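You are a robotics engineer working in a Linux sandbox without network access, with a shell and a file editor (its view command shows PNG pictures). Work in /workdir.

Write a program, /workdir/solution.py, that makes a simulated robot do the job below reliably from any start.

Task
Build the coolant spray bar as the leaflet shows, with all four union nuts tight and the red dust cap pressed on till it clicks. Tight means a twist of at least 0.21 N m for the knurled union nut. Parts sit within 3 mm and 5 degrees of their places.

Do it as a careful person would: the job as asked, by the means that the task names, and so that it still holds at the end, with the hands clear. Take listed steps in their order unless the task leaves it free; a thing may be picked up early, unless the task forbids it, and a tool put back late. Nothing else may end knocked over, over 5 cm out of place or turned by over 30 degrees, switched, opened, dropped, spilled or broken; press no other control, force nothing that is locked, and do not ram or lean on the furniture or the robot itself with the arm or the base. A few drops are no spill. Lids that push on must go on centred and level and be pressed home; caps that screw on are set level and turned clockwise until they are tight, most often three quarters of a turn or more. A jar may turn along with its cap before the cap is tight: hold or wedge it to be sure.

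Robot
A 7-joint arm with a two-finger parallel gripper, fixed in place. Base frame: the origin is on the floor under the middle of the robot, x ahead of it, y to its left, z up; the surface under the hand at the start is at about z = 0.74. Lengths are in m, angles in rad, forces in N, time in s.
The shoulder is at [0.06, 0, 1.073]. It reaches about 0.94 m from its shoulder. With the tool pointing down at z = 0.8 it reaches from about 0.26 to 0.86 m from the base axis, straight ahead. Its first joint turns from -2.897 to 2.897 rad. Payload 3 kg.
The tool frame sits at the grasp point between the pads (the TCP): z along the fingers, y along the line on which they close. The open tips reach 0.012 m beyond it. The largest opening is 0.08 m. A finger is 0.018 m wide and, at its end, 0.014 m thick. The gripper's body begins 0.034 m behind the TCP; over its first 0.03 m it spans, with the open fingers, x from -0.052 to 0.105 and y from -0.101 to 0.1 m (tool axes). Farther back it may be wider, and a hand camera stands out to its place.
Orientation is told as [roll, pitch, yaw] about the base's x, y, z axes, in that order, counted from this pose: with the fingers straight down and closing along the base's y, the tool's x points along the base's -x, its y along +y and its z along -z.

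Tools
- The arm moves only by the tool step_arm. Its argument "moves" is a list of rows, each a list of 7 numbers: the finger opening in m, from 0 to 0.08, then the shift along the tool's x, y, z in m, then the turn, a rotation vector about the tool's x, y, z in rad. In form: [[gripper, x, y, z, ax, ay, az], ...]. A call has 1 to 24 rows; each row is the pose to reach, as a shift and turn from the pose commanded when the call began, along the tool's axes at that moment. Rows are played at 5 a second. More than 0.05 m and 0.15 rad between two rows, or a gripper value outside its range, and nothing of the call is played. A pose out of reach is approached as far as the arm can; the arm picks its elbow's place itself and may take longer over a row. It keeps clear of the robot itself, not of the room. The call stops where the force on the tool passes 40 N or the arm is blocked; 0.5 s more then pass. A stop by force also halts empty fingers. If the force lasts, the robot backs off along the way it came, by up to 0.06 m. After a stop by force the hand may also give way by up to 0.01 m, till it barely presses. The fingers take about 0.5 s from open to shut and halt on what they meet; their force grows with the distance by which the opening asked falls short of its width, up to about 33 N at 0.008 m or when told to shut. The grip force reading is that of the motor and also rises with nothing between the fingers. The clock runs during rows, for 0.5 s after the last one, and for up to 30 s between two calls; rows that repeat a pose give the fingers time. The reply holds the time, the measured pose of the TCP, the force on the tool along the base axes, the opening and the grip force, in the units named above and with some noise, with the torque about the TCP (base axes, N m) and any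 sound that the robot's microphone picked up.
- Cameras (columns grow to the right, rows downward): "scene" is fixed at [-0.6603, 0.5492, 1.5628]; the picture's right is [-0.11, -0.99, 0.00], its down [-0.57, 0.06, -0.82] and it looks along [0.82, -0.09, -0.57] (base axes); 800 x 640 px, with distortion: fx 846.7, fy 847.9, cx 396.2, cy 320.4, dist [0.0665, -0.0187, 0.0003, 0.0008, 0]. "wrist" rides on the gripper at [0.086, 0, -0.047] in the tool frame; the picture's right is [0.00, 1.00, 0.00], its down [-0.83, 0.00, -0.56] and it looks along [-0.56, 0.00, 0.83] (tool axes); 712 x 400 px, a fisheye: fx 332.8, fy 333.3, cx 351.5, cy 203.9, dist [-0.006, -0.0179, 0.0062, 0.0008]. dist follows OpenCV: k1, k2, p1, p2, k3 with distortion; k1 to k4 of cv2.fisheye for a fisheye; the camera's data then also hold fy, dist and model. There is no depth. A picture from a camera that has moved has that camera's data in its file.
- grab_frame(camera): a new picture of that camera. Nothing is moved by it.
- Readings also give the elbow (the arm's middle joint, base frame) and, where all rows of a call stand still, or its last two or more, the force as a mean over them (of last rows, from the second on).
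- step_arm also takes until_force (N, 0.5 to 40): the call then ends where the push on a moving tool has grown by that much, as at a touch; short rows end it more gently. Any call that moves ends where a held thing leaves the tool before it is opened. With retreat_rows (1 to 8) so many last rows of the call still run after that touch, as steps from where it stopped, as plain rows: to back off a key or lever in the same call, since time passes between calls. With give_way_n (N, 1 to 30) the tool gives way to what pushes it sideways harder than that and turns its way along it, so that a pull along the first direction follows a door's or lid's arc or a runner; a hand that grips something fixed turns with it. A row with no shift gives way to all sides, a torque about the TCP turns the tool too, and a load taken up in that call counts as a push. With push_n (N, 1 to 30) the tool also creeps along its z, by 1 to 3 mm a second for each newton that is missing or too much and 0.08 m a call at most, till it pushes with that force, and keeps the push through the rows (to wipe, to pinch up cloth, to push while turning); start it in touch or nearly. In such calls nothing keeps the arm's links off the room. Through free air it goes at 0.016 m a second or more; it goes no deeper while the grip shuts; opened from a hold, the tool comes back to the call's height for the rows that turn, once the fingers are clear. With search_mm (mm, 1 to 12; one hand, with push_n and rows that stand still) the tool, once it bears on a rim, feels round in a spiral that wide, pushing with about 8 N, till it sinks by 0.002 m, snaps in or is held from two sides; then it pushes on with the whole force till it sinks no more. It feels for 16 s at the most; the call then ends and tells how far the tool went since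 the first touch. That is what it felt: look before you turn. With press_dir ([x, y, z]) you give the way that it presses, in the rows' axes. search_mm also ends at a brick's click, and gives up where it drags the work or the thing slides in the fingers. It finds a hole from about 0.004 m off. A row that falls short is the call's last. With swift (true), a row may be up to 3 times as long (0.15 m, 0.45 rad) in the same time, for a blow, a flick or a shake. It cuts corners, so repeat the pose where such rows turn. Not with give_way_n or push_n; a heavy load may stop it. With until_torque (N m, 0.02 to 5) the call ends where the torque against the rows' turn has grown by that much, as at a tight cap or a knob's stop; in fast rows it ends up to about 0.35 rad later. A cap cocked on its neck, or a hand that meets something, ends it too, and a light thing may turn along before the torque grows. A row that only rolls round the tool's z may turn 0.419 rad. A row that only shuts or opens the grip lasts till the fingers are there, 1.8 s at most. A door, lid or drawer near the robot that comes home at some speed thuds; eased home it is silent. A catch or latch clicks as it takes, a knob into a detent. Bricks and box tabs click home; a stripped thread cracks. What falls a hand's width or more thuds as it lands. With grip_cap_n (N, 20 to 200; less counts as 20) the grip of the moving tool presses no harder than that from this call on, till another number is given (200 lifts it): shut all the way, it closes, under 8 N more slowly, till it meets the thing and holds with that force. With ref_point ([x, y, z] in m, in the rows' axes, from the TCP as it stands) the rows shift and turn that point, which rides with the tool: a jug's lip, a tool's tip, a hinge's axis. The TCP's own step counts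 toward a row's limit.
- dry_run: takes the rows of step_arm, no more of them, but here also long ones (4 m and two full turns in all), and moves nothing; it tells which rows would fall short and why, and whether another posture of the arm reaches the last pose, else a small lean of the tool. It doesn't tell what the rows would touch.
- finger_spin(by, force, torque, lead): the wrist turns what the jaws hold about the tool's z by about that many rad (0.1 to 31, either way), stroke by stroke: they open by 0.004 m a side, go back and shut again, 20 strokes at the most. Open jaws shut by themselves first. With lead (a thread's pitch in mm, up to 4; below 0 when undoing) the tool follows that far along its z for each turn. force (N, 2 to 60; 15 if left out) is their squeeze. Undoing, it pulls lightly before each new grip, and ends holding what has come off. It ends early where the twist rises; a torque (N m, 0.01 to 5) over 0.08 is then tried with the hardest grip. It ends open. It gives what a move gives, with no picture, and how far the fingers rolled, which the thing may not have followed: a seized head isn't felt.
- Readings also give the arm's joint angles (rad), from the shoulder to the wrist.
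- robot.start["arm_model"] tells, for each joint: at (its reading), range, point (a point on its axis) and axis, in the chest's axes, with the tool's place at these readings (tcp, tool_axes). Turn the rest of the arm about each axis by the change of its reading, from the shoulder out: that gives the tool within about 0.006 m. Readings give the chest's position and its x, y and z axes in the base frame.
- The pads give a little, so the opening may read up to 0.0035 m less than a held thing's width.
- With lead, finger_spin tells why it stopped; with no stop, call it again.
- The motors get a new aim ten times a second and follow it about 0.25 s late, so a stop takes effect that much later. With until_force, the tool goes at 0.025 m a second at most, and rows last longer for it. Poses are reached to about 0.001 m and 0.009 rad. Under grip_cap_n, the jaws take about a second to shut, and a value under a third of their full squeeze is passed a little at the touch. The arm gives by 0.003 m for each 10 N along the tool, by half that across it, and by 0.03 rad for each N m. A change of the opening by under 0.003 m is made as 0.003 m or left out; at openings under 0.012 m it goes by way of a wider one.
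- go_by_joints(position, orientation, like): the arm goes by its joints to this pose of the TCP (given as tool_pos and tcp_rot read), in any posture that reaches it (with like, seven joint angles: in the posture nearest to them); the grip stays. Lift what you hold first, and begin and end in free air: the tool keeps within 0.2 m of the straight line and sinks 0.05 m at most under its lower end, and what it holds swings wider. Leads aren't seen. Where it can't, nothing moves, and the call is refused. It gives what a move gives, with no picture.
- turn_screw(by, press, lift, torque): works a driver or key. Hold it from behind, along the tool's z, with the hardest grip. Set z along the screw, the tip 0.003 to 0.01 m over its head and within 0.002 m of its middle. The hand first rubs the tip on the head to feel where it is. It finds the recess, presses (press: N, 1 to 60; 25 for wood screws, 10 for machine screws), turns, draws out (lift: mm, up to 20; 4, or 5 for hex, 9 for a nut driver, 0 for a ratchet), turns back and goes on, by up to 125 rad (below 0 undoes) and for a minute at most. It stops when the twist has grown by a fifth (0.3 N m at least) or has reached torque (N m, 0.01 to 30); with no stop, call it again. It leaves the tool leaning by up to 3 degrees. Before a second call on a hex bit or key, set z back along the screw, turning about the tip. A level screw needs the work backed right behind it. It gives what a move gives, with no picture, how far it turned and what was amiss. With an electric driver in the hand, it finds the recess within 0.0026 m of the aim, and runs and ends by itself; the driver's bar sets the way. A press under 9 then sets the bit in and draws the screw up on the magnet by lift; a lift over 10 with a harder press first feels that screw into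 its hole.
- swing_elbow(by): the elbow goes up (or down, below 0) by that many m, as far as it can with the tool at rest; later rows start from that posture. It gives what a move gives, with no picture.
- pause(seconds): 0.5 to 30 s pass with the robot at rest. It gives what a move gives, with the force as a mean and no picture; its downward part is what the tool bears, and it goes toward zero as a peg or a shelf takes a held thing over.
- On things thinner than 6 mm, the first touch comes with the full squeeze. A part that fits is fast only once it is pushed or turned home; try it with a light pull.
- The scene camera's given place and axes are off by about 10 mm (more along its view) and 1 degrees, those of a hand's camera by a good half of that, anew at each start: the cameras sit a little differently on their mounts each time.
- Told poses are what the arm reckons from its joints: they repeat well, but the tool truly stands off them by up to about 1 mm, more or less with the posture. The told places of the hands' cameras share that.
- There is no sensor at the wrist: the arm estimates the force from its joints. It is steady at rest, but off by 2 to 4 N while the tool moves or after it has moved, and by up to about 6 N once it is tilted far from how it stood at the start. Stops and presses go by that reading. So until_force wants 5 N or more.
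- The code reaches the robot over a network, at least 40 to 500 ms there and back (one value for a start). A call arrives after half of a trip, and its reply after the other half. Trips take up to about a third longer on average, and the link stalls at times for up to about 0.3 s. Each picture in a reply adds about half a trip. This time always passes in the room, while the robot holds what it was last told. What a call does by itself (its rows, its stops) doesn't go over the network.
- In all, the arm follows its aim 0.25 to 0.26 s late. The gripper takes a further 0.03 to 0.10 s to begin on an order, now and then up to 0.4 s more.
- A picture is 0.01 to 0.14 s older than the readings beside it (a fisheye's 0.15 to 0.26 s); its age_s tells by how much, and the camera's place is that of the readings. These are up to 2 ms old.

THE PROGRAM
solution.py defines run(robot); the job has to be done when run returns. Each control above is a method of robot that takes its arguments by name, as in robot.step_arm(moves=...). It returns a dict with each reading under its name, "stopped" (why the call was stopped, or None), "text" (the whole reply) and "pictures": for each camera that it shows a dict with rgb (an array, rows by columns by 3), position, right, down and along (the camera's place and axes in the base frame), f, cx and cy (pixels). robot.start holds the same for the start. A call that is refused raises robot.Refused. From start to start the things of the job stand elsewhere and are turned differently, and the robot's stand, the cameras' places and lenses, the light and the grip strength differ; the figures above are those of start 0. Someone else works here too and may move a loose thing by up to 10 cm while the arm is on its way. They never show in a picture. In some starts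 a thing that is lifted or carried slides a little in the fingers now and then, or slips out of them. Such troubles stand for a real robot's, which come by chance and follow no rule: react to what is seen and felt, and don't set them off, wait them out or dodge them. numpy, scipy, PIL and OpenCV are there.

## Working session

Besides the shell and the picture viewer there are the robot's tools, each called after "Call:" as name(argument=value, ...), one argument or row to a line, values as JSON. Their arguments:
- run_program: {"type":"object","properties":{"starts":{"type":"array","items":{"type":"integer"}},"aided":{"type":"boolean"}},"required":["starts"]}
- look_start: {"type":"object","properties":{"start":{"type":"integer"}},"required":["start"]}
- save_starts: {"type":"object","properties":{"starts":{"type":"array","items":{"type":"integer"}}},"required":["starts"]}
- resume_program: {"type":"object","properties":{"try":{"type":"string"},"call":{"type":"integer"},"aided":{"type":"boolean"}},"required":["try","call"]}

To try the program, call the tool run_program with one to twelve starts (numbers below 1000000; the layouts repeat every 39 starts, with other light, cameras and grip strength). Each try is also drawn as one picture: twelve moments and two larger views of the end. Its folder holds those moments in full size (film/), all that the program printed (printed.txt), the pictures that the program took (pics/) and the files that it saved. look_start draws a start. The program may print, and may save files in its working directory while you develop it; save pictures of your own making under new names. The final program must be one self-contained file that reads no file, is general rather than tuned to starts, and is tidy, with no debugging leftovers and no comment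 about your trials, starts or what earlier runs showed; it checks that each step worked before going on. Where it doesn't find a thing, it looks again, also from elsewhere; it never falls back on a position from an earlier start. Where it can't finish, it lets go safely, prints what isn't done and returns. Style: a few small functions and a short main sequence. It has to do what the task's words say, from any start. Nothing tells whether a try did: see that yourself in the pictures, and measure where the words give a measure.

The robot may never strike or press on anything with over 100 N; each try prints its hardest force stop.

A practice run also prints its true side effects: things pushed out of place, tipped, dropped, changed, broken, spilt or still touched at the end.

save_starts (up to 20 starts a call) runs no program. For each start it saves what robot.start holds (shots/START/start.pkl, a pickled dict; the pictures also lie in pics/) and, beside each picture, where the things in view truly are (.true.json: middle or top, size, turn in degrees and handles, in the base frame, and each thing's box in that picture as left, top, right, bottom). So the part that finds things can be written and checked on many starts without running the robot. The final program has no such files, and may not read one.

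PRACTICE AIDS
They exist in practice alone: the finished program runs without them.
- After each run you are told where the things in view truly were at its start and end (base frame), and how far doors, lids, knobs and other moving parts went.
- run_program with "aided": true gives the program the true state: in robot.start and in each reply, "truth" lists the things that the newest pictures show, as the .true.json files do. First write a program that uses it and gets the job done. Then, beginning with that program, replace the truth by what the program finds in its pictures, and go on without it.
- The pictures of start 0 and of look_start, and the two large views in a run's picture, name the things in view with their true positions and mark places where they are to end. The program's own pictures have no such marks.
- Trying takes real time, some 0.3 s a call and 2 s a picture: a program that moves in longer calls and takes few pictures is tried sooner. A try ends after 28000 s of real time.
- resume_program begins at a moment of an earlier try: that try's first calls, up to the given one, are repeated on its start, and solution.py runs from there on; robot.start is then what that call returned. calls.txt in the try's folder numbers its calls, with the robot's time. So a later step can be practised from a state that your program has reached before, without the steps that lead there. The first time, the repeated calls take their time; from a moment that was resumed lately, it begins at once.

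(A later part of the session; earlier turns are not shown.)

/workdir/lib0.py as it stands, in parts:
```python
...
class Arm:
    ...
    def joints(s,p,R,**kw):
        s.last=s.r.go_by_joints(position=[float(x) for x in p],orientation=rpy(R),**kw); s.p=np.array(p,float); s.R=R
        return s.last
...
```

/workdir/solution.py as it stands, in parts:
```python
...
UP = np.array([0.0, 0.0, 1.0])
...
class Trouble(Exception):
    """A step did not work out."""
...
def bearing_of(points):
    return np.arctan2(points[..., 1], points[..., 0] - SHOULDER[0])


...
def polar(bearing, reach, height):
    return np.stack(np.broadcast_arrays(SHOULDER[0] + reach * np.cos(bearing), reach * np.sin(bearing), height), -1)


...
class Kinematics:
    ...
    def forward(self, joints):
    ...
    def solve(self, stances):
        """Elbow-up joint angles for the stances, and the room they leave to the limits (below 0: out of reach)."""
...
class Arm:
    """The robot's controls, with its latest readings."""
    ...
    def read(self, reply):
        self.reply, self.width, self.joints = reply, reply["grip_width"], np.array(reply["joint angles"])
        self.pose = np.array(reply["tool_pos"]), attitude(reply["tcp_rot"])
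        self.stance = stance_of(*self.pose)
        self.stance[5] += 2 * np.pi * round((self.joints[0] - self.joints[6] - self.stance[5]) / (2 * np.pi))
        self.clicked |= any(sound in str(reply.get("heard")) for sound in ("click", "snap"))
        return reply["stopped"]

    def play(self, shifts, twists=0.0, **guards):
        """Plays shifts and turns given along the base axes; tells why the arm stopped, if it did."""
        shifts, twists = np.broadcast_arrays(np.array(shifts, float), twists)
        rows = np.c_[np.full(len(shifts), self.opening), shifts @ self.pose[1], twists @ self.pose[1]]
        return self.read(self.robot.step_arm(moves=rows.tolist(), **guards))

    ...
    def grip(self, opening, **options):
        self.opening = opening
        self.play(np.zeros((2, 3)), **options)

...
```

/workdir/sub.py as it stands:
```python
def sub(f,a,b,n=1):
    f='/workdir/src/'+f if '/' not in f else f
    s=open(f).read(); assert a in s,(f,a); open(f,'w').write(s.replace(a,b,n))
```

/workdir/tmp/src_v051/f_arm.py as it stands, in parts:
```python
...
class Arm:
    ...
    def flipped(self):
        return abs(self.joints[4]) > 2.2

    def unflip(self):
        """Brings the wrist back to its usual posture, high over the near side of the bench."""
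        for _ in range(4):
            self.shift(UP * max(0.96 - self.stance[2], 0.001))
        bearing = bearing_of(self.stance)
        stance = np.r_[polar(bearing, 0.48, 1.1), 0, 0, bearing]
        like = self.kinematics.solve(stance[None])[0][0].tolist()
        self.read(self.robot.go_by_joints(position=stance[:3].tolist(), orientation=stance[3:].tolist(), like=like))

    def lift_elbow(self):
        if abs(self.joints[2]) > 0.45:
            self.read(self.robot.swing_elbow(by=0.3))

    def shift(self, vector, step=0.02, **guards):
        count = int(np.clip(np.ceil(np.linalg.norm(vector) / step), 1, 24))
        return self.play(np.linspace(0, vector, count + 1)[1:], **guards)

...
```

```bash
cd /workdir && cat mk.sh build.sh; cat dev.py | head -60; sed -n '/^def pick/,/^def locate_port/p' src/j_steps.py
cat > tmp/probe.py <<'EOF'
import numpy as np
def show(tag, r):
    print(tag, np.round(r["tool_pos"],3), np.round(r["tcp_rot"],2), np.round(r["joint angles"],2), np.round(r["elbow"],2), round(r["grip_width"],4), r["stopped"])
def run(robot):
    show("start", robot.start)
    print(robot.start["text"][:600])
EOF
cp tmp/probe.py solution.py
```

```text
#!/bin/bash
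cd /workdir; ./build.sh devhook.py devhook2.py devhook3.py "$@"
#!/bin/bash
# build.sh [dev files...] : solution.py = src + given dev files
cd /workdir; cat src/*.py "$@" > solution.py; python3 -c "import ast;ast.parse(open('solution.py').read())" && wc -l solution.py
import json,pickle,glob,os,sys,time
import numpy as np, cv2
np.set_printoptions(precision=4,suppress=True,linewidth=200)
for _f in sorted(glob.glob('/workdir/src/[a-y]_*.py')): exec(compile(open(_f).read(),_f,'exec'))
def loadpic(f):
    d=json.load(open(f[:-4]+'.json')); d['rgb']=cv2.imread(f)[...,::-1].copy(); return d
def toolof(p):
    R=Rotation.from_matrix(np.array([p['right'],p['down'],p['along']]).T@CAMERA[1].T).as_matrix(); return np.array(p['position'])-R@CAMERA[0],R
def loadview(f,mount=np.zeros(6),opening=.08):
    p=loadpic(f); return View(p,toolof(p),opening,mount)
def loadrun(d,mount=None,tags=None):
    """views logged by devhook"""
    L=[json.loads(l) for l in open(d+'/views.jsonl')]; F=sorted(glob.glob(d+'/pics/*_wrist.png'),key=lambda f:int(os.path.basename(f).split('_')[0]))[1:]
    if mount is None: mount=np.array(L[-1]['mount'])
    out=[]
    for l,f in zip(L,F):
        if tags and l['tag'] not in tags: continue
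        v=View(loadpic(f),(np.array(l['p']),np.array(l['R'])),l['w'],mount); v.tag=l['tag']; v.file=f; v.truth=l.get('truth'); out.append(v)
    return out
def draw(v,items,k=1,box=None):
    im=np.clip(v.image,0,255).astype(np.uint8); o=np.zeros(2)
    if box is not None:
        x,y,h=map(int,box); im=cv2.getRectSubPix(im,(2*h+1,2*h+1),(x,y)); o=np.array([x-h,y-h])
    im=cv2.resize(im,None,fx=k,fy=k,interpolation=cv2.INTER_CUBIC)
    for outline,pose,*col in items:
        P=outline(to_local(pose,v.pose[0]))[0]
        for q in v.project(to_world(pose,P)):
            if abs(q).max()<2000: cv2.circle(im,tuple(np.int32(((q-o+.5)*k-.5)*16)),12,col[0] if col else (255,0,255),-1,16,4)
    return im
def tile(ims,cols,out='/workdir/tmp/c.png'):
    h=max(i.shape[0] for i in ims); w=max(i.shape[1] for i in ims)
    ims=[cv2.copyMakeBorder(i,0,h-i.shape[0],0,w-i.shape[1],0) for i in ims]
    while len(ims)%cols: ims.append(np.zeros_like(ims[0]))
    cv2.imwrite(out,np.vstack([np.hstack(ims[i:i+cols]) for i in range(0,len(ims),cols)])[...,::-1])
def label(im,t): cv2.putText(im,t,(3,14),0,.45,(255,255,0),1); return im
KIND={'white check valve':'valve','steel hose tail':'tail','blue strainer':'strainer','brass spray jet':'jet','knurled union nut':'nut','red dust cap':'cap'}
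def truepart(t):
    k=KIND[t['name']]; tilt=np.radians(t['tilt']); az=np.radians(t['yaw']+90); c=t['centre']
    if t['tilt']==0: floor=t['foot_top_z'][0]
    else: floor=BENCH if c[2]<.76 else BENCH+.018
    sunk=STEM[k] if t['tilt']==0 and .742<floor<.757 else 0
    if sunk: floor=BENCH+.018-sunk
    return Part(k,rest_pose(k,floor,c[0],c[1],az,tilt),sunk),(floor,c[0],c[1],az,tilt)
def instances(runs):
    out=[]
    for d in runs:
        V=loadrun(d); s=int(d.split('start')[1])%39
        P=[t for t in json.load(open(f'/workdir/shots/{s}/pics/000_scene.true.json'))['things'] if t['size'][0]<.05]; P.sort(key=lambda t:-bearing_of(np.array(t['centre'])))
        for i,t in enumerate(P):
            W=[v for v in V if v.tag=='p%d'%i]
            if len(W)==2 and any(u['name']==t['name'] and np.linalg.norm(np.subtract(u['centre'],t['centre']))<.003 for u in W[1].truth): out.append((t,W,d))
    return out
def loadbench(d):
    V=loadrun(d); b=Bench(); P=[v for v in V if v.tag=='pan']; C=[v for v in V if v.tag=='cal']
    s=int(d.split('start')[1])%39; B=json.load(open(f'/workdir/shots/{s}/pics/000_scene.true.json'))['things'][0]
    b.bar,m,q=calibrate(C,[[*B['centre'][:2],np.radians(B['yaw'])]],np.zeros(6))
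    for v in V: v.set_mount(m)
    b.boards=[flat_pose(*f[0]) for f in find_boards(P)]; b.leaflet=flat_pose(*find_leaflet(P)[0]); b.top=find_bench_top(P)
    return b,V
def unpickle(d):
def pick(arm, bench, move):
    """Checks that the part is still there, takes it and lifts it."""
    part, arm.opening = move.part, WIDE_OPEN
    travel(arm, bench, above(arm, move.pick, WIDE_OPEN))
    seen = refit(arm.look().without([other.cloud for other in bench.loose if other is not part]), part)
    bench.loose.remove(part)
    if seen.fit < 0.2 or np.linalg.norm(seen.middle - part.middle) > 0.004:
        inspect(arm, bench, part.middle[:2])
        raise Trouble(f"the {part.kind} is not where it was")
    stance = stance_of(*compose(seen.pose, relative(rest_like(part, seen), (move.pick[:3], attitude(move.pick[3:])))))
    stance[5] = move.pick[5] + (stance[5] - move.pick[5] + np.pi) % (2 * np.pi) - np.pi
    arm.grip(move.width + PLAY)
    top = raised(stance, arm.stance[2] - stance[2])
    arm.settle(top, 0.0006)
    arm.lower(stance[2] + 0.008, 9, 0.004)
    if arm.lower(stance[2], 7) < 0.002:
        arm.grip(0.0)
    if arm.opening or not (0.005 if move.floor else move.width - 0.0025) < arm.width < move.width + 0.0025:
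        arm.grip(move.width + PLAY)
        arm.shift(UP * (top[2] - arm.stance[2]))
        arm.snags.append(move.pick)
        inspect(arm, bench, part.middle[:2])
        raise Trouble(f"the fingers missed the {part.kind}")
    arm.held = Part(part.kind, relative(arm.pose, seen.pose))
    if arm.shift(0.02 * UP, 0.005):
        raise Trouble(f"the {part.kind} did not come up")


def rest_like(part, other):
    """The part's pose, spun about its axis to be most like the other's."""
    spin = other.pose[1].T @ part.pose[1]
    return part.pose[0], part.pose[1] @ about(2, -np.arctan2(spin[1, 0] - spin[0, 1], spin[0, 0] + spin[1, 1]))


def put_down(arm, bench, stance, floor):
    """Lowers the held part to the floor under the stance and lets go of it."""
    top = above(arm, stance, arm.width)
    travel(arm, bench, top)
    spot = to_world(arm.pose, arm.held.middle)[:2]
    height = arm.stance[2] - (headroom(arm.stance[None], arm.width, [arm.held.cloud])[0] + LOOSE_TOP - floor) + 0.0007
    arm.lower(height + 0.008, 9, 0.004)
    arm.lower(height, 6)
    let_go(arm, top[2] - height)
    inspect(arm, bench, spot)


def let_go(arm, lift):
    arm.grip(arm.width + PLAY)
    arm.held = None
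    arm.shift(UP * lift, 0.008)
    arm.opening = WIDE_OPEN


def nudge(arm, bench, move):
    """Pushes the part along its floor with the closed fingertips, and finds it anew."""
    arm.opening, top = 0.0, above(arm, move.pick, 0.0)
    travel(arm, bench, top)
    arm.settle(top, 0.001)
    arm.lower(move.pick[2] + 0.008, 9, 0.004)
    if arm.lower(move.pick[2], 7) < 0.002:
        arm.shift((move.place - move.pick)[:3], 0.002, until_force=8)
    arm.shift(UP * (top[2] - arm.stance[2]), 0.008)
    arm.opening = WIDE_OPEN
    arm.snags.append(move.pick)
    inspect(arm, bench, move.part.middle[:2] + (move.place - move.pick)[:2] / 2)


def locate_port(view, bench, port):
```

Call:
resume_program(
  try="055_start130",
  call=430,
)

```text
start 130: the program ran to its end; ended at 888 s after 0 calls; force stops 0; side effects: spraybar tip is still touched; picture: runs/056_start130/film.png
truly, at the start (base frame, m): spray bar body middle [0.561, 0.578, 0.766], turned 31.0 degrees; white check valve middle [0.208, 0.69, 0.748], turned -67.0 degrees; steel hose tail middle [0.236, 0.655, 0.761], turned 93.0 degrees; blue strainer middle [0.378, 0.537, 0.751], turned -103.0 degrees; brass spray jet middle [0.458, 0.587, 0.747], turned -116.0 degrees; blue strainer middle [0.265, 0.746, 0.756], turned 88.0 degrees; brass spray jet middle [0.449, 0.675, 0.767], turned -84.0 degrees; blue strainer middle [0.346, 0.564, 0.751], turned -84.0 degrees; brass spray jet middle [0.275, 0.622, 0.747], turned -176.0 degrees; knurled union nut middle [0.688, 0.399, 0.769], turned -22.0 degrees; knurled union nut middle [0.747, 0.342, 0.769], turned 122.0 degrees; knurled union nut middle [0.813, 0.462, 0.769], turned -31.0 degrees; knurled union nut middle [0.803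, 0.295, 0.769], turned 23.0 degrees; red dust cap middle [0.853, 0.284, 0.767], turned 152.0 degrees
truly, at the end (base frame, m): spray bar body middle [0.546, 0.535, 0.766], turned 7.0 degrees; white check valve middle [0.459, 0.524, 0.79], turned 155.0 degrees; steel hose tail middle [0.459, 0.525, 0.819], turned 93.0 degrees; blue strainer middle [0.578, 0.539, 0.79], turned -103.0 degrees; brass spray jet middle [0.458, 0.587, 0.747], turned -116.0 degrees; blue strainer middle [0.633, 0.546, 0.79], turned 88.0 degrees; brass spray jet middle [0.522, 0.532, 0.81], turned -84.0 degrees; blue strainer middle [0.523, 0.532, 0.79], turned -9.0 degrees; brass spray jet middle [0.281, 0.639, 0.855], turned 149.0 degrees; knurled union nut middle [0.688, 0.399, 0.769], turned -22.0 degrees; knurled union nut middle [0.747, 0.342, 0.769], turned 122.0 degrees; knurled union nut middle [0.813, 0.462, 0.769], turned -31.0 degrees; knurled union nut middle [0.803, 0.295, 0.769], turned 23.0 degrees; red dust cap middle [0.853, 0.284, 0.767], turned 152.0 degrees; black parts board middle [0.361, 0.714, 0.749], turned -45.0 degrees
start [0.274 0.631 0.867] [ 0.   -0.49  0.82] [ 1.43  0.84 -0.12  1.31  2.85 -0.58 -2.39] [0.11 0.29 1.22] 0.0104 None
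time_s: 887.5
tool_pos: [0.2735, 0.631, 0.8666]
tcp_rot: [0.005, -0.491, 0.825]
contact_force: [-0.6, -0.4, -0.8]
wrist_torque: [0.15, -0.04, -0.21]
grip_width: 0.0104
grip_force: 40.2
joint angles: [1.429, 0.843, -0.117, 1.314, 2.854, -0.578, -2.389]
elbow: [0.1109, 0.2861, 1.222]
out of reach, approached as far as the arm can: row 9 (row 9: joint 5, 6 at its end (1 is at the shoulder); short by 0.014 m and 0.0 rad)
joints allow a turn about the tool's z of: [4.363, -1.396]
chest position: [-0.0, 0.0, 1.0729]
chest axes: [[1.0, 0.0, 0.0], [0.0, 1.0, 0.0], [0.0, 0.0, 1.0]]
```

```bash
cd /workdir && cat > tmp/probe_tail.py <<'EOF'

def show(tag, arm):
    print(tag, np.round(arm.stance,3), np.round(arm.joints,2), round(arm.width,4), arm.reply["stopped"])
def run(robot):
    arm = Arm(robot); arm.opening = 0.0
    print(arm.kinematics.limits)
    show("start", arm)
    bearing = bearing_of(arm.stance)
    for use_like in (1, 0):
      for reach, height, pitch, dyaw in [(0.48,1.1,0,0),(0.66,1.0,0,0),(0.66,1.1,0,0),(0.66,1.1,-0.5,0),(0.6,1.2,0,0),(0.6,1.2,-0.5,0),(0.55,1.0,0,0),(0.48,1.1,0,1),(0.48,1.1,0,-1),(0.48,1.25,0,0),(0.48,1.0,0,0)]:
        stance = np.r_[polar(bearing, reach, height), 0, pitch, bearing+dyaw]
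        like = arm.kinematics.solve(stance[None])[0][0].tolist()
        try:
            arm.read(robot.go_by_joints(position=stance[:3].tolist(), orientation=stance[3:].tolist(), **({"like": like} if use_like else {})))
            show(f"ok {use_like} {reach} {height} {pitch} {dyaw}", arm); print(arm.reply["text"][-300:])
            return
        except robot.Refused as e:
            print("refused", use_like, reach, height, pitch, dyaw, np.round(like,2), e)
EOF
cat src/[a-j]*.py tmp/probe_tail.py > solution.py
```

```text
(no output)
```

Call:
resume_program(
  try="055_start130",
  call=434,
)

```text
start 130: the program ran to its end; ended at 896 s after 22 calls; force stops 0; side effects: spraybar tip is still touched; picture: runs/057_start130/film.png
truly, at the start (base frame, m): spray bar body middle [0.561, 0.578, 0.766], turned 31.0 degrees; white check valve middle [0.208, 0.69, 0.748], turned -67.0 degrees; steel hose tail middle [0.236, 0.655, 0.761], turned 93.0 degrees; blue strainer middle [0.378, 0.537, 0.751], turned -103.0 degrees; brass spray jet middle [0.458, 0.587, 0.747], turned -116.0 degrees; blue strainer middle [0.265, 0.746, 0.756], turned 88.0 degrees; brass spray jet middle [0.449, 0.675, 0.767], turned -84.0 degrees; blue strainer middle [0.346, 0.564, 0.751], turned -84.0 degrees; brass spray jet middle [0.275, 0.622, 0.747], turned -176.0 degrees; knurled union nut middle [0.688, 0.399, 0.769], turned -22.0 degrees; knurled union nut middle [0.747, 0.342, 0.769], turned 122.0 degrees; knurled union nut middle [0.813, 0.462, 0.769], turned -31.0 degrees; knurled union nut middle [0.803, 0.295, 0.769], turned 23.0 degrees; red dust cap middle [0.853, 0.284, 0.767], turned 152.0 degrees
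truly, at the end (base frame, m): spray bar body middle [0.546, 0.535, 0.766], turned 7.0 degrees; white check valve middle [0.459, 0.524, 0.79], turned 155.0 degrees; steel hose tail middle [0.459, 0.525, 0.819], turned 93.0 degrees; blue strainer middle [0.578, 0.539, 0.79], turned -103.0 degrees; brass spray jet middle [0.458, 0.587, 0.747], turned -116.0 degrees; blue strainer middle [0.633, 0.546, 0.79], turned 88.0 degrees; brass spray jet middle [0.522, 0.532, 0.81], turned -84.0 degrees; blue strainer middle [0.523, 0.532, 0.79], turned -9.0 degrees; brass spray jet middle [0.28, 0.632, 0.914], turned 167.0 degrees; knurled union nut middle [0.688, 0.399, 0.769], turned -22.0 degrees; knurled union nut middle [0.747, 0.342, 0.769], turned 122.0 degrees; knurled union nut middle [0.813, 0.462, 0.769], turned -31.0 degrees; knurled union nut middle [0.803, 0.295, 0.769], turned 23.0 degrees; red dust cap middle [0.853, 0.284, 0.767], turned 152.0 degrees; black parts board middle [0.361, 0.714, 0.749], turned -45.0 degrees
2.86234 -0.57596 -3.64774]
 [ 2.86234  1.72788  2.86234  3.03687  2.86234  3.12414  2.07694]]
start [ 0.273  0.624  0.925  0.035 -0.534  0.824] [ 1.41  0.7  -0.08  1.42  2.81 -0.57 -2.38] 0.0104 None
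refused 1 0.48 1.1 0 0 [ 1.24 -0.22 -0.    2.24 -0.    1.12 -0.  ] it found no way there; nothing moved
refused 1 0.66 1.0 0 0 [ 1.24  0.4  -0.    1.7  -0.    1.04 -0.  ] it found no way there; nothing moved
refused 1 0.66 1.1 0 0 [ 1.24  0.33 -0.    1.55 -0.    1.26 -0.  ] it found no way there; nothing moved
refused 1 0.66 1.1 -0.5 0 [ 1.24  0.11 -0.    2.04 -0.    0.5  -0.  ] it found no way there; nothing moved
refused 1 0.6 1.2 0 0 [ 1.24  0.12 -0.    1.58 -0.    1.44 -0.  ] it found no way there; nothing moved
refused 1 0.6 1.2 -0.5 0 [ 1.24 -0.15 -0.    2.08 -0.    0.71 -0.  ] it found no way there; nothing moved
refused 1 0.55 1.0 0 0 [ 1.24  0.09 -0.    2.15 -0.    0.9  -0.  ] it found no way there; nothing moved
refused 1 0.48 1.1 0 1 [ 1.24 -0.22 -0.    2.24 -0.    1.12 -1.  ] it found no way there; nothing moved
refused 1 0.48 1.1 0 -1 [ 1.24 -0.22 -0.    2.24 -0.    1.12  1.  ] it found no way there; nothing moved
refused 1 0.48 1.25 0 0 [ 1.24 -0.24 -0.    1.88 -0.    1.51 -0.  ] it found no way there; nothing moved
refused 1 0.48 1.0 0 0 [ 1.24 -0.11 -0.    2.39 -0.    0.86 -0.  ] it found no way there; nothing moved
refused 0 0.48 1.1 0 0 [ 1.24 -0.22 -0.    2.24 -0.    1.12 -0.  ] it found no way there; nothing moved
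refused 0 0.66 1.0 0 0 [ 1.24  0.4  -0.    1.7  -0.    1.04 -0.  ] it found no way there; nothing moved
refused 0 0.66 1.1 0 0 [ 1.24  0.33 -0.    1.55 -0.    1.26 -0.  ] it found no way there; nothing moved
refused 0 0.66 1.1 -0.5 0 [ 1.24  0.11 -0.    2.04 -0.    0.5  -0.  ] it found no way there; nothing moved
refused 0 0.6 1.2 0 0 [ 1.24  0.12 -0.    1.58 -0.    1.44 -0.  ] it found no way there; nothing moved
refused 0 0.6 1.2 -0.5 0 [ 1.24 -0.15 -0.    2.08 -0.    0.71 -0.  ] it found no way there; nothing moved
refused 0 0.55 1.0 0 0 [ 1.24  0.09 -0.    2.15 -0.    0.9  -0.  ] it found no way there; nothing moved
refused 0 0.48 1.1 0 1 [ 1.24 -0.22 -0.    2.24 -0.    1.12 -1.  ] it found no way there; nothing moved
refused 0 0.48 1.1 0 -1 [ 1.24 -0.22 -0.    2.24 -0.    1.12  1.  ] it found no way there; nothing moved
refused 0 0.48 1.25 0 0 [ 1.24 -0.24 -0.    1.88 -0.    1.51 -0.  ] it found no way there; nothing moved
refused 0 0.48 1.0 0 0 [ 1.24 -0.11 -0.    2.39 -0.    0.86 -0.  ] it found no way there; nothing moved
```

```bash
cd /workdir && cat > tmp/probe_tail.py <<'EOF'

def show(tag, arm):
    print(tag, np.round(arm.stance,3), np.round(arm.joints,2), round(arm.width,4), arm.reply["stopped"], "short" in arm.reply["text"])
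def bend(arm, goal):
    count = int(np.ceil(abs(goal - arm.joints).max() / 0.08))
    way = np.linspace(arm.joints, goal, count + 1)
    positions, rotations = arm.kinematics.forward(way)[:2]
    positions += arm.pose[0] - positions[0]
    for rows in np.array_split(np.arange(1, count + 1), -(-count // 10)):
        arm.play(positions[rows] - arm.pose[0], Rotation.from_matrix(rotations[rows] @ arm.pose[1].T).as_rotvec())
        show("   ", arm); print("      want", np.round(way[rows[-1]],2))
def run(robot):
    arm = Arm(robot); arm.opening = 0.0
    show("start", arm)
    bearing = bearing_of(arm.stance)
    stance = np.r_[polar(bearing, 0.48, 1.1), 0, 0, bearing]
    like = arm.kinematics.solve(stance[None])[0][0].tolist()
    q = arm.joints.copy(); q[4] = 2.5; q[5] = -0.25; q[6] += 0.3
    bend(arm, q)
    try:
        arm.read(robot.go_by_joints(position=stance[:3].tolist(), orientation=stance[3:].tolist(), like=like))
        show("ok", arm)
    except robot.Refused as e:
        print("refused", e)
        q = arm.joints.copy(); q[6] += q[4]; q[4] = 0
        bend(arm, q)
        bend(arm, np.array(like))
EOF
cat src/[a-j]*.py tmp/probe_tail.py > solution.py
```

```text
(no output)
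```

Call:
resume_program(
  try="055_start130",
  call=434,
)

```text
start 130: the program ran to its end; ended at 898 s after 2 calls; force stops 0; side effects: none; picture: runs/058_start130/film.png
truly, at the start (base frame, m): spray bar body middle [0.561, 0.578, 0.766], turned 31.0 degrees; white check valve middle [0.208, 0.69, 0.748], turned -67.0 degrees; steel hose tail middle [0.236, 0.655, 0.761], turned 93.0 degrees; blue strainer middle [0.378, 0.537, 0.751], turned -103.0 degrees; brass spray jet middle [0.458, 0.587, 0.747], turned -116.0 degrees; blue strainer middle [0.265, 0.746, 0.756], turned 88.0 degrees; brass spray jet middle [0.449, 0.675, 0.767], turned -84.0 degrees; blue strainer middle [0.346, 0.564, 0.751], turned -84.0 degrees; brass spray jet middle [0.275, 0.622, 0.747], turned -176.0 degrees; knurled union nut middle [0.688, 0.399, 0.769], turned -22.0 degrees; knurled union nut middle [0.747, 0.342, 0.769], turned 122.0 degrees; knurled union nut middle [0.813, 0.462, 0.769], turned -31.0 degrees; knurled union nut middle [0.803, 0.295, 0.769], turned 23.0 degrees; red dust cap middle [0.853, 0.284, 0.767], turned 152.0 degrees
truly, at the end (base frame, m): spray bar body middle [0.546, 0.535, 0.766], turned 7.0 degrees; white check valve middle [0.459, 0.524, 0.79], turned 155.0 degrees; steel hose tail middle [0.459, 0.525, 0.819], turned 93.0 degrees; blue strainer middle [0.578, 0.539, 0.79], turned -103.0 degrees; brass spray jet middle [0.458, 0.587, 0.747], turned -116.0 degrees; blue strainer middle [0.633, 0.546, 0.79], turned 88.0 degrees; brass spray jet middle [0.522, 0.532, 0.81], turned -84.0 degrees; blue strainer middle [0.523, 0.532, 0.79], turned -9.0 degrees; brass spray jet middle [0.308, 0.722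, 0.766], turned 157.0 degrees; knurled union nut middle [0.688, 0.399, 0.769], turned -22.0 degrees; knurled union nut middle [0.747, 0.342, 0.769], turned 122.0 degrees; knurled union nut middle [0.813, 0.462, 0.769], turned -31.0 degrees; knurled union nut middle [0.803, 0.295, 0.769], turned 23.0 degrees; red dust cap middle [0.853, 0.284, 0.767], turned 152.0 degrees
start [ 0.273  0.624  0.925  0.035 -0.534  0.824] [ 1.41  0.7  -0.08  1.42  2.81 -0.57 -2.38] 0.0104 None True
    [ 0.31   0.697  0.957  0.251 -0.822  0.764] [ 1.42  0.7  -0.13  1.38  2.7  -0.25 -2.28] 0.0 stopped in row 5: the held thing left the tool; the commanded pose is now the measured one False
      want [ 1.41  0.7  -0.08  1.42  2.5  -0.25 -2.08]
ok [0.215 0.454 1.1   0.002 0.    1.241] [ 1.18 -0.22  0.06  2.24  0.02  1.12 -0.01] 0.0 None False
```

```bash
cd /workdir && cat sub.py; grep -n "LEAFLET_SIZE =" src/*.py; python3 - <<'EOF'
from sub import sub
sub('f_arm.py','''        """Brings the wrist back to its usual posture, high over the near side of the bench."""
        for _ in range(4):
            self.shift(UP * max(0.96 - self.stance[2], 0.001))
        bearing''','''        """Eases the wrist off its stops and turns it to its usual posture, high over the near side of the bench."""
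        for _ in range(4):
            self.shift(UP * max(0.96 - self.stance[2], 0.001))
        eased = np.clip(self.joints, *self.kinematics.limits + [[0.35], [-0.35]])
        rotations = self.kinematics.forward(np.linspace(self.joints, eased, 16))[1]
        self.play(np.linspace(0, 0.05 * UP, 16), Rotation.from_matrix(rotations @ rotations[0].T).as_rotvec())
        bearing''')
sub('f_arm.py','''orientation=stance[3:].tolist(), like=like))
''','''orientation=stance[3:].tolist(), like=like))
        if self.held and self.width < 0.005:
            raise Trouble(f"the {self.held.kind} has slipped out")
''')
EOF
cat > tmp/probe_tail.py <<'EOF'

def show(tag, arm):
    print(tag, np.round(arm.stance,3), np.round(arm.joints,2), round(arm.width,4), arm.reply["stopped"], "short" in arm.reply["text"])
_read = Arm.read
def read(self, reply):
    s = _read(self, reply); show("  ", self); return s
Arm.read = read
def run(robot):
    arm = Arm(robot); arm.opening = 0.0
    arm.unflip()
EOF
cat src/[a-j]*.py tmp/probe_tail.py > solution.py
```

```text
def sub(f,a,b,n=1):
    f='/workdir/src/'+f if '/' not in f else f
    s=open(f).read(); assert a in s,(f,a); open(f,'w').write(s.replace(a,b,n))
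src/a_head.py:22:LEAFLET_SIZE = np.array([0.42, 0.134, 0.265])
```

Call:
resume_program(
  try="055_start130",
  call=430,
)

```text
start 130: the program crashed; ended at 896 s after 6 calls; force stops 0; side effects: spraybar tip is still touched; picture: runs/059_start130/film.png
truly, at the start (base frame, m): spray bar body middle [0.561, 0.578, 0.766], turned 31.0 degrees; white check valve middle [0.208, 0.69, 0.748], turned -67.0 degrees; steel hose tail middle [0.236, 0.655, 0.761], turned 93.0 degrees; blue strainer middle [0.378, 0.537, 0.751], turned -103.0 degrees; brass spray jet middle [0.458, 0.587, 0.747], turned -116.0 degrees; blue strainer middle [0.265, 0.746, 0.756], turned 88.0 degrees; brass spray jet middle [0.449, 0.675, 0.767], turned -84.0 degrees; blue strainer middle [0.346, 0.564, 0.751], turned -84.0 degrees; brass spray jet middle [0.275, 0.622, 0.747], turned -176.0 degrees; knurled union nut middle [0.688, 0.399, 0.769], turned -22.0 degrees; knurled union nut middle [0.747, 0.342, 0.769], turned 122.0 degrees; knurled union nut middle [0.813, 0.462, 0.769], turned -31.0 degrees; knurled union nut middle [0.803, 0.295, 0.769], turned 23.0 degrees; red dust cap middle [0.853, 0.284, 0.767], turned 152.0 degrees
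truly, at the end (base frame, m): spray bar body middle [0.546, 0.535, 0.766], turned 7.0 degrees; white check valve middle [0.459, 0.524, 0.79], turned 155.0 degrees; steel hose tail middle [0.459, 0.525, 0.819], turned 93.0 degrees; blue strainer middle [0.578, 0.539, 0.79], turned -103.0 degrees; brass spray jet middle [0.458, 0.587, 0.747], turned -116.0 degrees; blue strainer middle [0.633, 0.546, 0.79], turned 88.0 degrees; brass spray jet middle [0.522, 0.532, 0.81], turned -84.0 degrees; blue strainer middle [0.523, 0.532, 0.79], turned -9.0 degrees; brass spray jet middle [0.279, 0.637, 0.97], turned -141.0 degrees; knurled union nut middle [0.688, 0.399, 0.769], turned -22.0 degrees; knurled union nut middle [0.747, 0.342, 0.769], turned 122.0 degrees; knurled union nut middle [0.813, 0.462, 0.769], turned -31.0 degrees; knurled union nut middle [0.803, 0.295, 0.769], turned 23.0 degrees; red dust cap middle [0.853, 0.284, 0.767], turned 152.0 degrees; black parts board middle [0.361, 0.714, 0.749], turned -45.0 degrees
   [ 0.274  0.631  0.867  0.005 -0.491  0.825] [ 1.43  0.84 -0.12  1.31  2.85 -0.58 -2.39] 0.0104 None True
   [ 0.274  0.629  0.884  0.012 -0.502  0.827] [ 1.42  0.8  -0.1   1.35  2.84 -0.58 -2.39] 0.0104 None True
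   [ 0.273  0.627  0.902  0.024 -0.514  0.823] [ 1.42  0.75 -0.1   1.38  2.83 -0.58 -2.38] 0.0104 None True
   [ 0.272  0.625  0.911  0.028 -0.527  0.82 ] [ 1.43  0.73 -0.1   1.4   2.82 -0.57 -2.37] 0.0104 None True
   [ 0.273  0.624  0.926  0.036 -0.531  0.825] [ 1.41  0.7  -0.08  1.41  2.81 -0.58 -2.38] 0.0104 None True
   [ 0.272  0.623  0.976 -0.054 -0.876  1.192] [ 1.93  0.48 -0.61  1.88  2.47 -0.03 -2.14] 0.0104 None False
Traceback (most recent call last):
  File "solution.py", line 1610, in run
    arm.unflip()
    ~~~~~~~~~~^^
  File "solution.py", line 682, in unflip
    self.read(self.robot.go_by_joints(position=stance[:3].tolist(), orientation=stance[3:].tolist(), like=like))
              ~~~~~~~~~~~~~~~~~~~~~~~^^^^^^^^^^^^^^^^^^^^^^^^^^^^^^^^^^^^^^^^^^^^^^^^^^^^^^^^^^^^^^^^^^^^^^^^^^
Refused: it found no way there; nothing moved
```

```bash
cd /workdir && cat > tmp/probe_tail.py <<'EOF'

def show(tag, arm):
    print(tag, np.round(arm.stance,3), np.round(arm.joints,2), round(arm.width,4), arm.reply["stopped"], "short" in arm.reply["text"])
_read = Arm.read
def read(self, reply):
    s = _read(self, reply); show("  ", self); return s
Arm.read = read
def bend(arm, goal):
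    count = int(np.ceil(abs(goal - arm.joints).max() / 0.06))
    way = np.linspace(arm.joints, goal, count + 1)
    positions, rotations = arm.kinematics.forward(way)[:2]
    positions += arm.pose[0] - positions[0]
    for rows in np.array_split(np.arange(1, count + 1), -(-count // 12)):
        arm.play(positions[rows] - arm.pose[0], Rotation.from_matrix(rotations[rows] @ arm.pose[1].T).as_rotvec())
        print("      want", np.round(way[rows[-1]],2))
def run(robot):
    arm = Arm(robot)
    arm.grip(0.03)
    arm.shift(UP*0.01)
    bearing = bearing_of(arm.stance)
    stance = np.r_[polar(bearing, 0.48, 1.1), 0, 0, bearing]
    like = arm.kinematics.solve(stance[None])[0][0].tolist()
    try:
        arm.read(robot.go_by_joints(position=stance[:3].tolist(), orientation=stance[3:].tolist(), like=like))
        print("ok")
    except robot.Refused as e:
        print("refused", e)
        q = arm.joints.copy(); q[5] = -0.1
        bend(arm, q)
        bend(arm, np.array(like))
EOF
cat src/[a-j]*.py tmp/probe_tail.py > solution.py
```

```text
(no output)
```

Call:
resume_program(
  try="055_start130",
  call=434,
)

```text
start 130: the program ran to its end; ended at 899 s after 3 calls; force stops 0; side effects: none; picture: runs/060_start130/film.png
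truly, at the start (base frame, m): spray bar body middle [0.561, 0.578, 0.766], turned 31.0 degrees; white check valve middle [0.208, 0.69, 0.748], turned -67.0 degrees; steel hose tail middle [0.236, 0.655, 0.761], turned 93.0 degrees; blue strainer middle [0.378, 0.537, 0.751], turned -103.0 degrees; brass spray jet middle [0.458, 0.587, 0.747], turned -116.0 degrees; blue strainer middle [0.265, 0.746, 0.756], turned 88.0 degrees; brass spray jet middle [0.449, 0.675, 0.767], turned -84.0 degrees; blue strainer middle [0.346, 0.564, 0.751], turned -84.0 degrees; brass spray jet middle [0.275, 0.622, 0.747], turned -176.0 degrees; knurled union nut middle [0.688, 0.399, 0.769], turned -22.0 degrees; knurled union nut middle [0.747, 0.342, 0.769], turned 122.0 degrees; knurled union nut middle [0.813, 0.462, 0.769], turned -31.0 degrees; knurled union nut middle [0.803, 0.295, 0.769], turned 23.0 degrees; red dust cap middle [0.853, 0.284, 0.767], turned 152.0 degrees
truly, at the end (base frame, m): spray bar body middle [0.546, 0.535, 0.766], turned 7.0 degrees; white check valve middle [0.459, 0.524, 0.79], turned 155.0 degrees; steel hose tail middle [0.459, 0.525, 0.819], turned 93.0 degrees; blue strainer middle [0.578, 0.539, 0.79], turned -103.0 degrees; brass spray jet middle [0.458, 0.587, 0.747], turned -116.0 degrees; blue strainer middle [0.633, 0.546, 0.79], turned 88.0 degrees; brass spray jet middle [0.522, 0.532, 0.81], turned -84.0 degrees; blue strainer middle [0.523, 0.532, 0.79], turned -9.0 degrees; brass spray jet middle [0.261, 0.611, 0.748], turned -166.0 degrees; knurled union nut middle [0.688, 0.399, 0.769], turned -22.0 degrees; knurled union nut middle [0.747, 0.342, 0.769], turned 122.0 degrees; knurled union nut middle [0.813, 0.462,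 0.769], turned -31.0 degrees; knurled union nut middle [0.803, 0.295, 0.769], turned 23.0 degrees; red dust cap middle [0.853, 0.284, 0.767], turned 152.0 degrees
   [ 0.273  0.624  0.925  0.035 -0.534  0.824] [ 1.41  0.7  -0.08  1.42  2.81 -0.57 -2.38] 0.0104 None True
   [ 0.273  0.624  0.925  0.035 -0.534  0.824] [ 1.41  0.7  -0.08  1.42  2.81 -0.57 -2.38] 0.0302 None False
   [ 0.272  0.622  0.934  0.032 -0.541  0.828] [ 1.42  0.67 -0.09  1.43  2.8  -0.58 -2.37] 0.0302 None False
   [ 0.215  0.454  1.101 -0.002 -0.002  1.241] [ 1.2  -0.22  0.04  2.24  0.01  1.12 -0.  ] 0.0302 None False
ok
```

```bash
cd /workdir && cat > tmp/probe_tail.py <<'EOF'

def show(tag, arm):
    print(tag, np.round(arm.stance,3), np.round(arm.joints,2), round(arm.width,4), arm.reply["stopped"], "short" in arm.reply["text"])
_read = Arm.read
def read(self, reply):
    s = _read(self, reply); show("  ", self); return s
Arm.read = read
def bend(arm, goal):
    count = int(np.ceil(abs(goal - arm.joints).max() / 0.06))
    way = np.linspace(arm.joints, goal, count + 1)
    positions, rotations = arm.kinematics.forward(way)[:2]
    positions += arm.pose[0] - positions[0]
    for rows in np.array_split(np.arange(1, count + 1), -(-count // 12)):
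        arm.play(positions[rows] - arm.pose[0], Rotation.from_matrix(rotations[rows] @ arm.pose[1].T).as_rotvec())
        print("      want", np.round(way[rows[-1]],2))
def run(robot):
    arm = Arm(robot); arm.opening = 0.0
    bearing = bearing_of(arm.stance)
    stance = np.r_[polar(bearing, 0.48, 1.1), 0, 0, bearing]
    like = arm.kinematics.solve(stance[None])[0][0]
    q = like.copy(); q[4:] = arm.joints[4:]; q[5] = -0.2
    bend(arm, q)
    q = like.copy(); q[5] = -0.2
    bend(arm, q)
    bend(arm, like)
EOF
cat src/[a-j]*.py tmp/probe_tail.py > solution.py
```

```text
(no output)
```

Call:
resume_program(
  try="055_start130",
  call=434,
)

```text
start 130: the program ran to its end; ended at 921 s after 10 calls; force stops 0; side effects: spraybar tip is still touched; picture: runs/061_start130/film.png
truly, at the start (base frame, m): spray bar body middle [0.561, 0.578, 0.766], turned 31.0 degrees; white check valve middle [0.208, 0.69, 0.748], turned -67.0 degrees; steel hose tail middle [0.236, 0.655, 0.761], turned 93.0 degrees; blue strainer middle [0.378, 0.537, 0.751], turned -103.0 degrees; brass spray jet middle [0.458, 0.587, 0.747], turned -116.0 degrees; blue strainer middle [0.265, 0.746, 0.756], turned 88.0 degrees; brass spray jet middle [0.449, 0.675, 0.767], turned -84.0 degrees; blue strainer middle [0.346, 0.564, 0.751], turned -84.0 degrees; brass spray jet middle [0.275, 0.622, 0.747], turned -176.0 degrees; knurled union nut middle [0.688, 0.399, 0.769], turned -22.0 degrees; knurled union nut middle [0.747, 0.342, 0.769], turned 122.0 degrees; knurled union nut middle [0.813, 0.462, 0.769], turned -31.0 degrees; knurled union nut middle [0.803, 0.295, 0.769], turned 23.0 degrees; red dust cap middle [0.853, 0.284, 0.767],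 turned 152.0 degrees
truly, at the end (base frame, m): spray bar body middle [0.546, 0.535, 0.766], turned 7.0 degrees; white check valve middle [0.459, 0.524, 0.79], turned 155.0 degrees; steel hose tail middle [0.459, 0.525, 0.819], turned 93.0 degrees; blue strainer middle [0.578, 0.539, 0.79], turned -103.0 degrees; brass spray jet middle [0.458, 0.587, 0.747], turned -116.0 degrees; blue strainer middle [0.633, 0.546, 0.79], turned 88.0 degrees; brass spray jet middle [0.522, 0.532, 0.81], turned -84.0 degrees; blue strainer middle [0.523, 0.532, 0.79], turned -9.0 degrees; brass spray jet middle [0.216, 0.459, 1.085], turned 92.0 degrees; knurled union nut middle [0.688, 0.399, 0.769], turned -22.0 degrees; knurled union nut middle [0.747, 0.342, 0.769], turned 122.0 degrees; knurled union nut middle [0.813, 0.462, 0.769], turned -31.0 degrees; knurled union nut middle [0.803, 0.295, 0.769], turned 23.0 degrees; red dust cap middle [0.853, 0.284, 0.767], turned 152.0 degrees
   [ 0.273  0.624  0.925  0.035 -0.534  0.824] [ 1.41  0.7  -0.08  1.42  2.81 -0.57 -2.38] 0.0104 None True
   [ 0.279  0.56   1.044  0.241 -0.682  0.703] [ 1.15  0.24  0.19  1.85  2.61 -0.41 -2.19] 0.0104 None False
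      want [ 1.33  0.24 -0.04  1.83  2.81 -0.39 -2.38]
   [ 0.262  0.466  1.117  0.48  -0.839  0.556] [ 1.24 -0.22 -0.01  2.24  2.86 -0.2  -2.44] 0.0104 None False
      want [ 1.24 -0.22 -0.    2.24  2.81 -0.2  -2.38]
   [ 0.336  0.464  1.165  0.361 -0.984  0.621] [ 1.21 -0.2  -0.07  2.14  2.7  -0.2  -2.44] 0.0104 None False
      want [ 1.24 -0.22 -0.01  2.24  2.15 -0.2  -1.83]
   [ 0.365  0.494  1.244  0.277 -1.142  0.717] [ 1.25 -0.16 -0.1   1.96  2.56 -0.22 -2.41] 0.0104 None False
      want [ 1.24 -0.22 -0.    2.24  1.43 -0.2  -1.22]
   [ 0.334  0.541  1.311  0.201 -1.269  0.899] [ 1.49 -0.13 -0.24  1.8   2.51 -0.24 -2.45] 0.0104 None False
      want [ 1.24 -0.22 -0.    2.24  0.72 -0.2  -0.61]
   [ 0.259  0.582  1.341 -0.007 -1.32   1.246] [ 1.66 -0.11 -0.26  1.73  2.46 -0.26 -2.47] 0.0104 None False
      want [ 1.24 -0.22 -0.    2.24 -0.   -0.2  -0.  ]
   [ 0.266  0.61   1.369  0.274 -1.438  1.187] [ 2.13 -0.18 -0.71  1.85  1.79  0.02 -1.88] 0.0104 None False
      want [ 1.55 -0.14 -0.2   1.87  1.82  0.11 -1.82]
   [ 0.213  0.618  1.317  0.38  -1.138  1.376] [ 2.02 -0.22 -0.64  2.02  1.01  0.37 -1.1 ] 0.0104 None False
      want [ 1.44 -0.17 -0.13  2.    1.17  0.47 -1.18]
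   [ 0.181  0.566  1.205  0.333 -0.569  1.445] [ 1.79 -0.23 -0.48  2.13  0.46  0.75 -0.51] 0.0104 None False
      want [ 1.34 -0.2  -0.06  2.12  0.59  0.79 -0.59]
   [0.214 0.455 1.1   0.005 0.002 1.237] [ 1.62 -0.24 -0.36  2.24 -0.09  1.13  0.08] 0.0104 None False
      want [ 1.24 -0.22 -0.    2.24 -0.    1.12 -0.  ]
```

```bash
cd /workdir && cp tmp/probe.py solution.py && sed -i '/text/d' solution.py
```

```text
(no output)
```

Call:
resume_program(
  try="055_start130",
  call=422,
)

```text
start 130: the program ran to its end; ended at 874 s after 0 calls; force stops 0; side effects: none; picture: runs/062_start130/film.png
truly, at the start (base frame, m): spray bar body middle [0.561, 0.578, 0.766], turned 31.0 degrees; white check valve middle [0.208, 0.69, 0.748], turned -67.0 degrees; steel hose tail middle [0.236, 0.655, 0.761], turned 93.0 degrees; blue strainer middle [0.378, 0.537, 0.751], turned -103.0 degrees; brass spray jet middle [0.458, 0.587, 0.747], turned -116.0 degrees; blue strainer middle [0.265, 0.746, 0.756], turned 88.0 degrees; brass spray jet middle [0.449, 0.675, 0.767], turned -84.0 degrees; blue strainer middle [0.346, 0.564, 0.751], turned -84.0 degrees; brass spray jet middle [0.275, 0.622, 0.747], turned -176.0 degrees; knurled union nut middle [0.688, 0.399, 0.769], turned -22.0 degrees; knurled union nut middle [0.747, 0.342, 0.769], turned 122.0 degrees; knurled union nut middle [0.813, 0.462, 0.769], turned -31.0 degrees; knurled union nut middle [0.803, 0.295, 0.769], turned 23.0 degrees; red dust cap middle [0.853, 0.284, 0.767], turned 152.0 degrees
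truly, at the end (base frame, m): spray bar body middle [0.546, 0.535, 0.766], turned 7.0 degrees; white check valve middle [0.459, 0.524, 0.79], turned 155.0 degrees; steel hose tail middle [0.459, 0.525, 0.819], turned 93.0 degrees; blue strainer middle [0.578, 0.539, 0.79], turned -103.0 degrees; brass spray jet middle [0.458, 0.587, 0.747], turned -116.0 degrees; blue strainer middle [0.633, 0.546, 0.79], turned 88.0 degrees; brass spray jet middle [0.522, 0.532, 0.81], turned -84.0 degrees; blue strainer middle [0.523, 0.532, 0.79], turned -9.0 degrees; brass spray jet middle [0.275, 0.622, 0.747], turned -176.0 degrees; knurled union nut middle [0.688, 0.399, 0.769], turned -22.0 degrees; knurled union nut middle [0.747, 0.342, 0.769], turned 122.0 degrees; knurled union nut middle [0.813, 0.462, 0.769], turned -31.0 degrees; knurled union nut middle [0.803, 0.295, 0.769], turned 23.0 degrees; red dust cap middle [0.853, 0.284, 0.767], turned 152.0 degrees; black parts board middle [0.361, 0.714, 0.749], turned -45.0 degrees
start [0.267 0.615 0.823] [ 0.   -0.49  0.86] [ 1.16  0.86  0.36  1.54  2.09 -0.56 -1.8 ] [0.15 0.28 1.22] 0.0799 None
```

Call:
resume_program(
  try="055_start130",
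  call=427,
)

```text
start 130: the program ran to its end; ended at 882 s after 0 calls; force stops 0; side effects: none; picture: runs/063_start130/film.png
truly, at the start (base frame, m): spray bar body middle [0.561, 0.578, 0.766], turned 31.0 degrees; white check valve middle [0.208, 0.69, 0.748], turned -67.0 degrees; steel hose tail middle [0.236, 0.655, 0.761], turned 93.0 degrees; blue strainer middle [0.378, 0.537, 0.751], turned -103.0 degrees; brass spray jet middle [0.458, 0.587, 0.747], turned -116.0 degrees; blue strainer middle [0.265, 0.746, 0.756], turned 88.0 degrees; brass spray jet middle [0.449, 0.675, 0.767], turned -84.0 degrees; blue strainer middle [0.346, 0.564, 0.751], turned -84.0 degrees; brass spray jet middle [0.275, 0.622, 0.747], turned -176.0 degrees; knurled union nut middle [0.688, 0.399, 0.769], turned -22.0 degrees; knurled union nut middle [0.747, 0.342, 0.769], turned 122.0 degrees; knurled union nut middle [0.813, 0.462, 0.769], turned -31.0 degrees; knurled union nut middle [0.803, 0.295, 0.769], turned 23.0 degrees; red dust cap middle [0.853, 0.284, 0.767], turned 152.0 degrees
truly, at the end (base frame, m): spray bar body middle [0.546, 0.535, 0.766], turned 7.0 degrees; white check valve middle [0.459, 0.524, 0.79], turned 155.0 degrees; steel hose tail middle [0.459, 0.525, 0.819], turned 93.0 degrees; blue strainer middle [0.578, 0.539, 0.79], turned -103.0 degrees; brass spray jet middle [0.458, 0.587, 0.747], turned -116.0 degrees; blue strainer middle [0.633, 0.546, 0.79], turned 88.0 degrees; brass spray jet middle [0.522, 0.532, 0.81], turned -84.0 degrees; blue strainer middle [0.523, 0.532, 0.79], turned -9.0 degrees; brass spray jet middle [0.275, 0.622, 0.747], turned -176.0 degrees; knurled union nut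 middle [0.688, 0.399, 0.769], turned -22.0 degrees; knurled union nut middle [0.747, 0.342, 0.769], turned 122.0 degrees; knurled union nut middle [0.813, 0.462, 0.769], turned -31.0 degrees; knurled union nut middle [0.803, 0.295, 0.769], turned 23.0 degrees; red dust cap middle [0.853, 0.284, 0.767], turned 152.0 degrees; black parts board middle [0.361, 0.714, 0.749], turned -45.0 degrees
start [0.268 0.614 0.756] [ 0.   -0.49  0.82] [ 1.26  0.97  0.23  1.52  2.02 -0.48 -1.64] [0.13 0.3  1.19] 0.0187 None
```

```bash
cd /workdir && cp tmp/src_v051/f_arm.py src/f_arm.py && python3 - <<'EOF'
from sub import sub
sub('f_arm.py','''        return abs(self.joints[4]) > 2.2
''','''        return abs(self.joints[4]) > (1.8 if self.joints[5] < -0.3 else 2.2)

    def bend(self, joints):
        """Leads the tool along the way that it would take if all joints turned evenly to these angles."""
        way = np.linspace(self.joints, joints, int(abs(joints - self.joints).sum() / 0.1) + 2)
        positions, rotations = self.kinematics.forward(way)[:2]
        positions += self.pose[0] - positions[0]
        for rows in np.array_split(np.arange(len(way)), -(-len(way) // 24)):
            twists = Rotation.from_matrix(rotations[rows] @ self.pose[1].T).as_rotvec()
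            if self.play(positions[rows] - self.pose[0], twists):
                raise Trouble(f"the arm was stopped: {self.reply['stopped']}")
''')
sub('f_arm.py','''        like = self.kinematics.solve(stance[None])[0][0].tolist()
        self.read(self.robot.go_by_joints(position=stance[:3].tolist(), orientation=stance[3:].tolist(), like=like))
''','''        like = self.kinematics.solve(stance[None])[0][0].tolist()
        try:
            self.read(self.robot.go_by_joints(position=stance[:3].tolist(), orientation=stance[3:].tolist(), like=like))
        except self.robot.Refused:
            self.bend(like)
''')
EOF
cat > tmp/probe_tail.py <<'EOF'

def show(tag, arm):
    print(tag, np.round(arm.stance,3), np.round(arm.joints,2), round(arm.width,4), arm.reply["stopped"], "short" in arm.reply["text"])
_read = Arm.read
def read(self, reply):
    s = _read(self, reply); show("  ", self); return s
Arm.read = read
def run(robot):
    arm = Arm(robot); arm.opening = 0.0
    arm.unflip()
    print(arm.flipped)
EOF
cat src/[a-j]*.py tmp/probe_tail.py > solution.py
```

```text
(no output)
```

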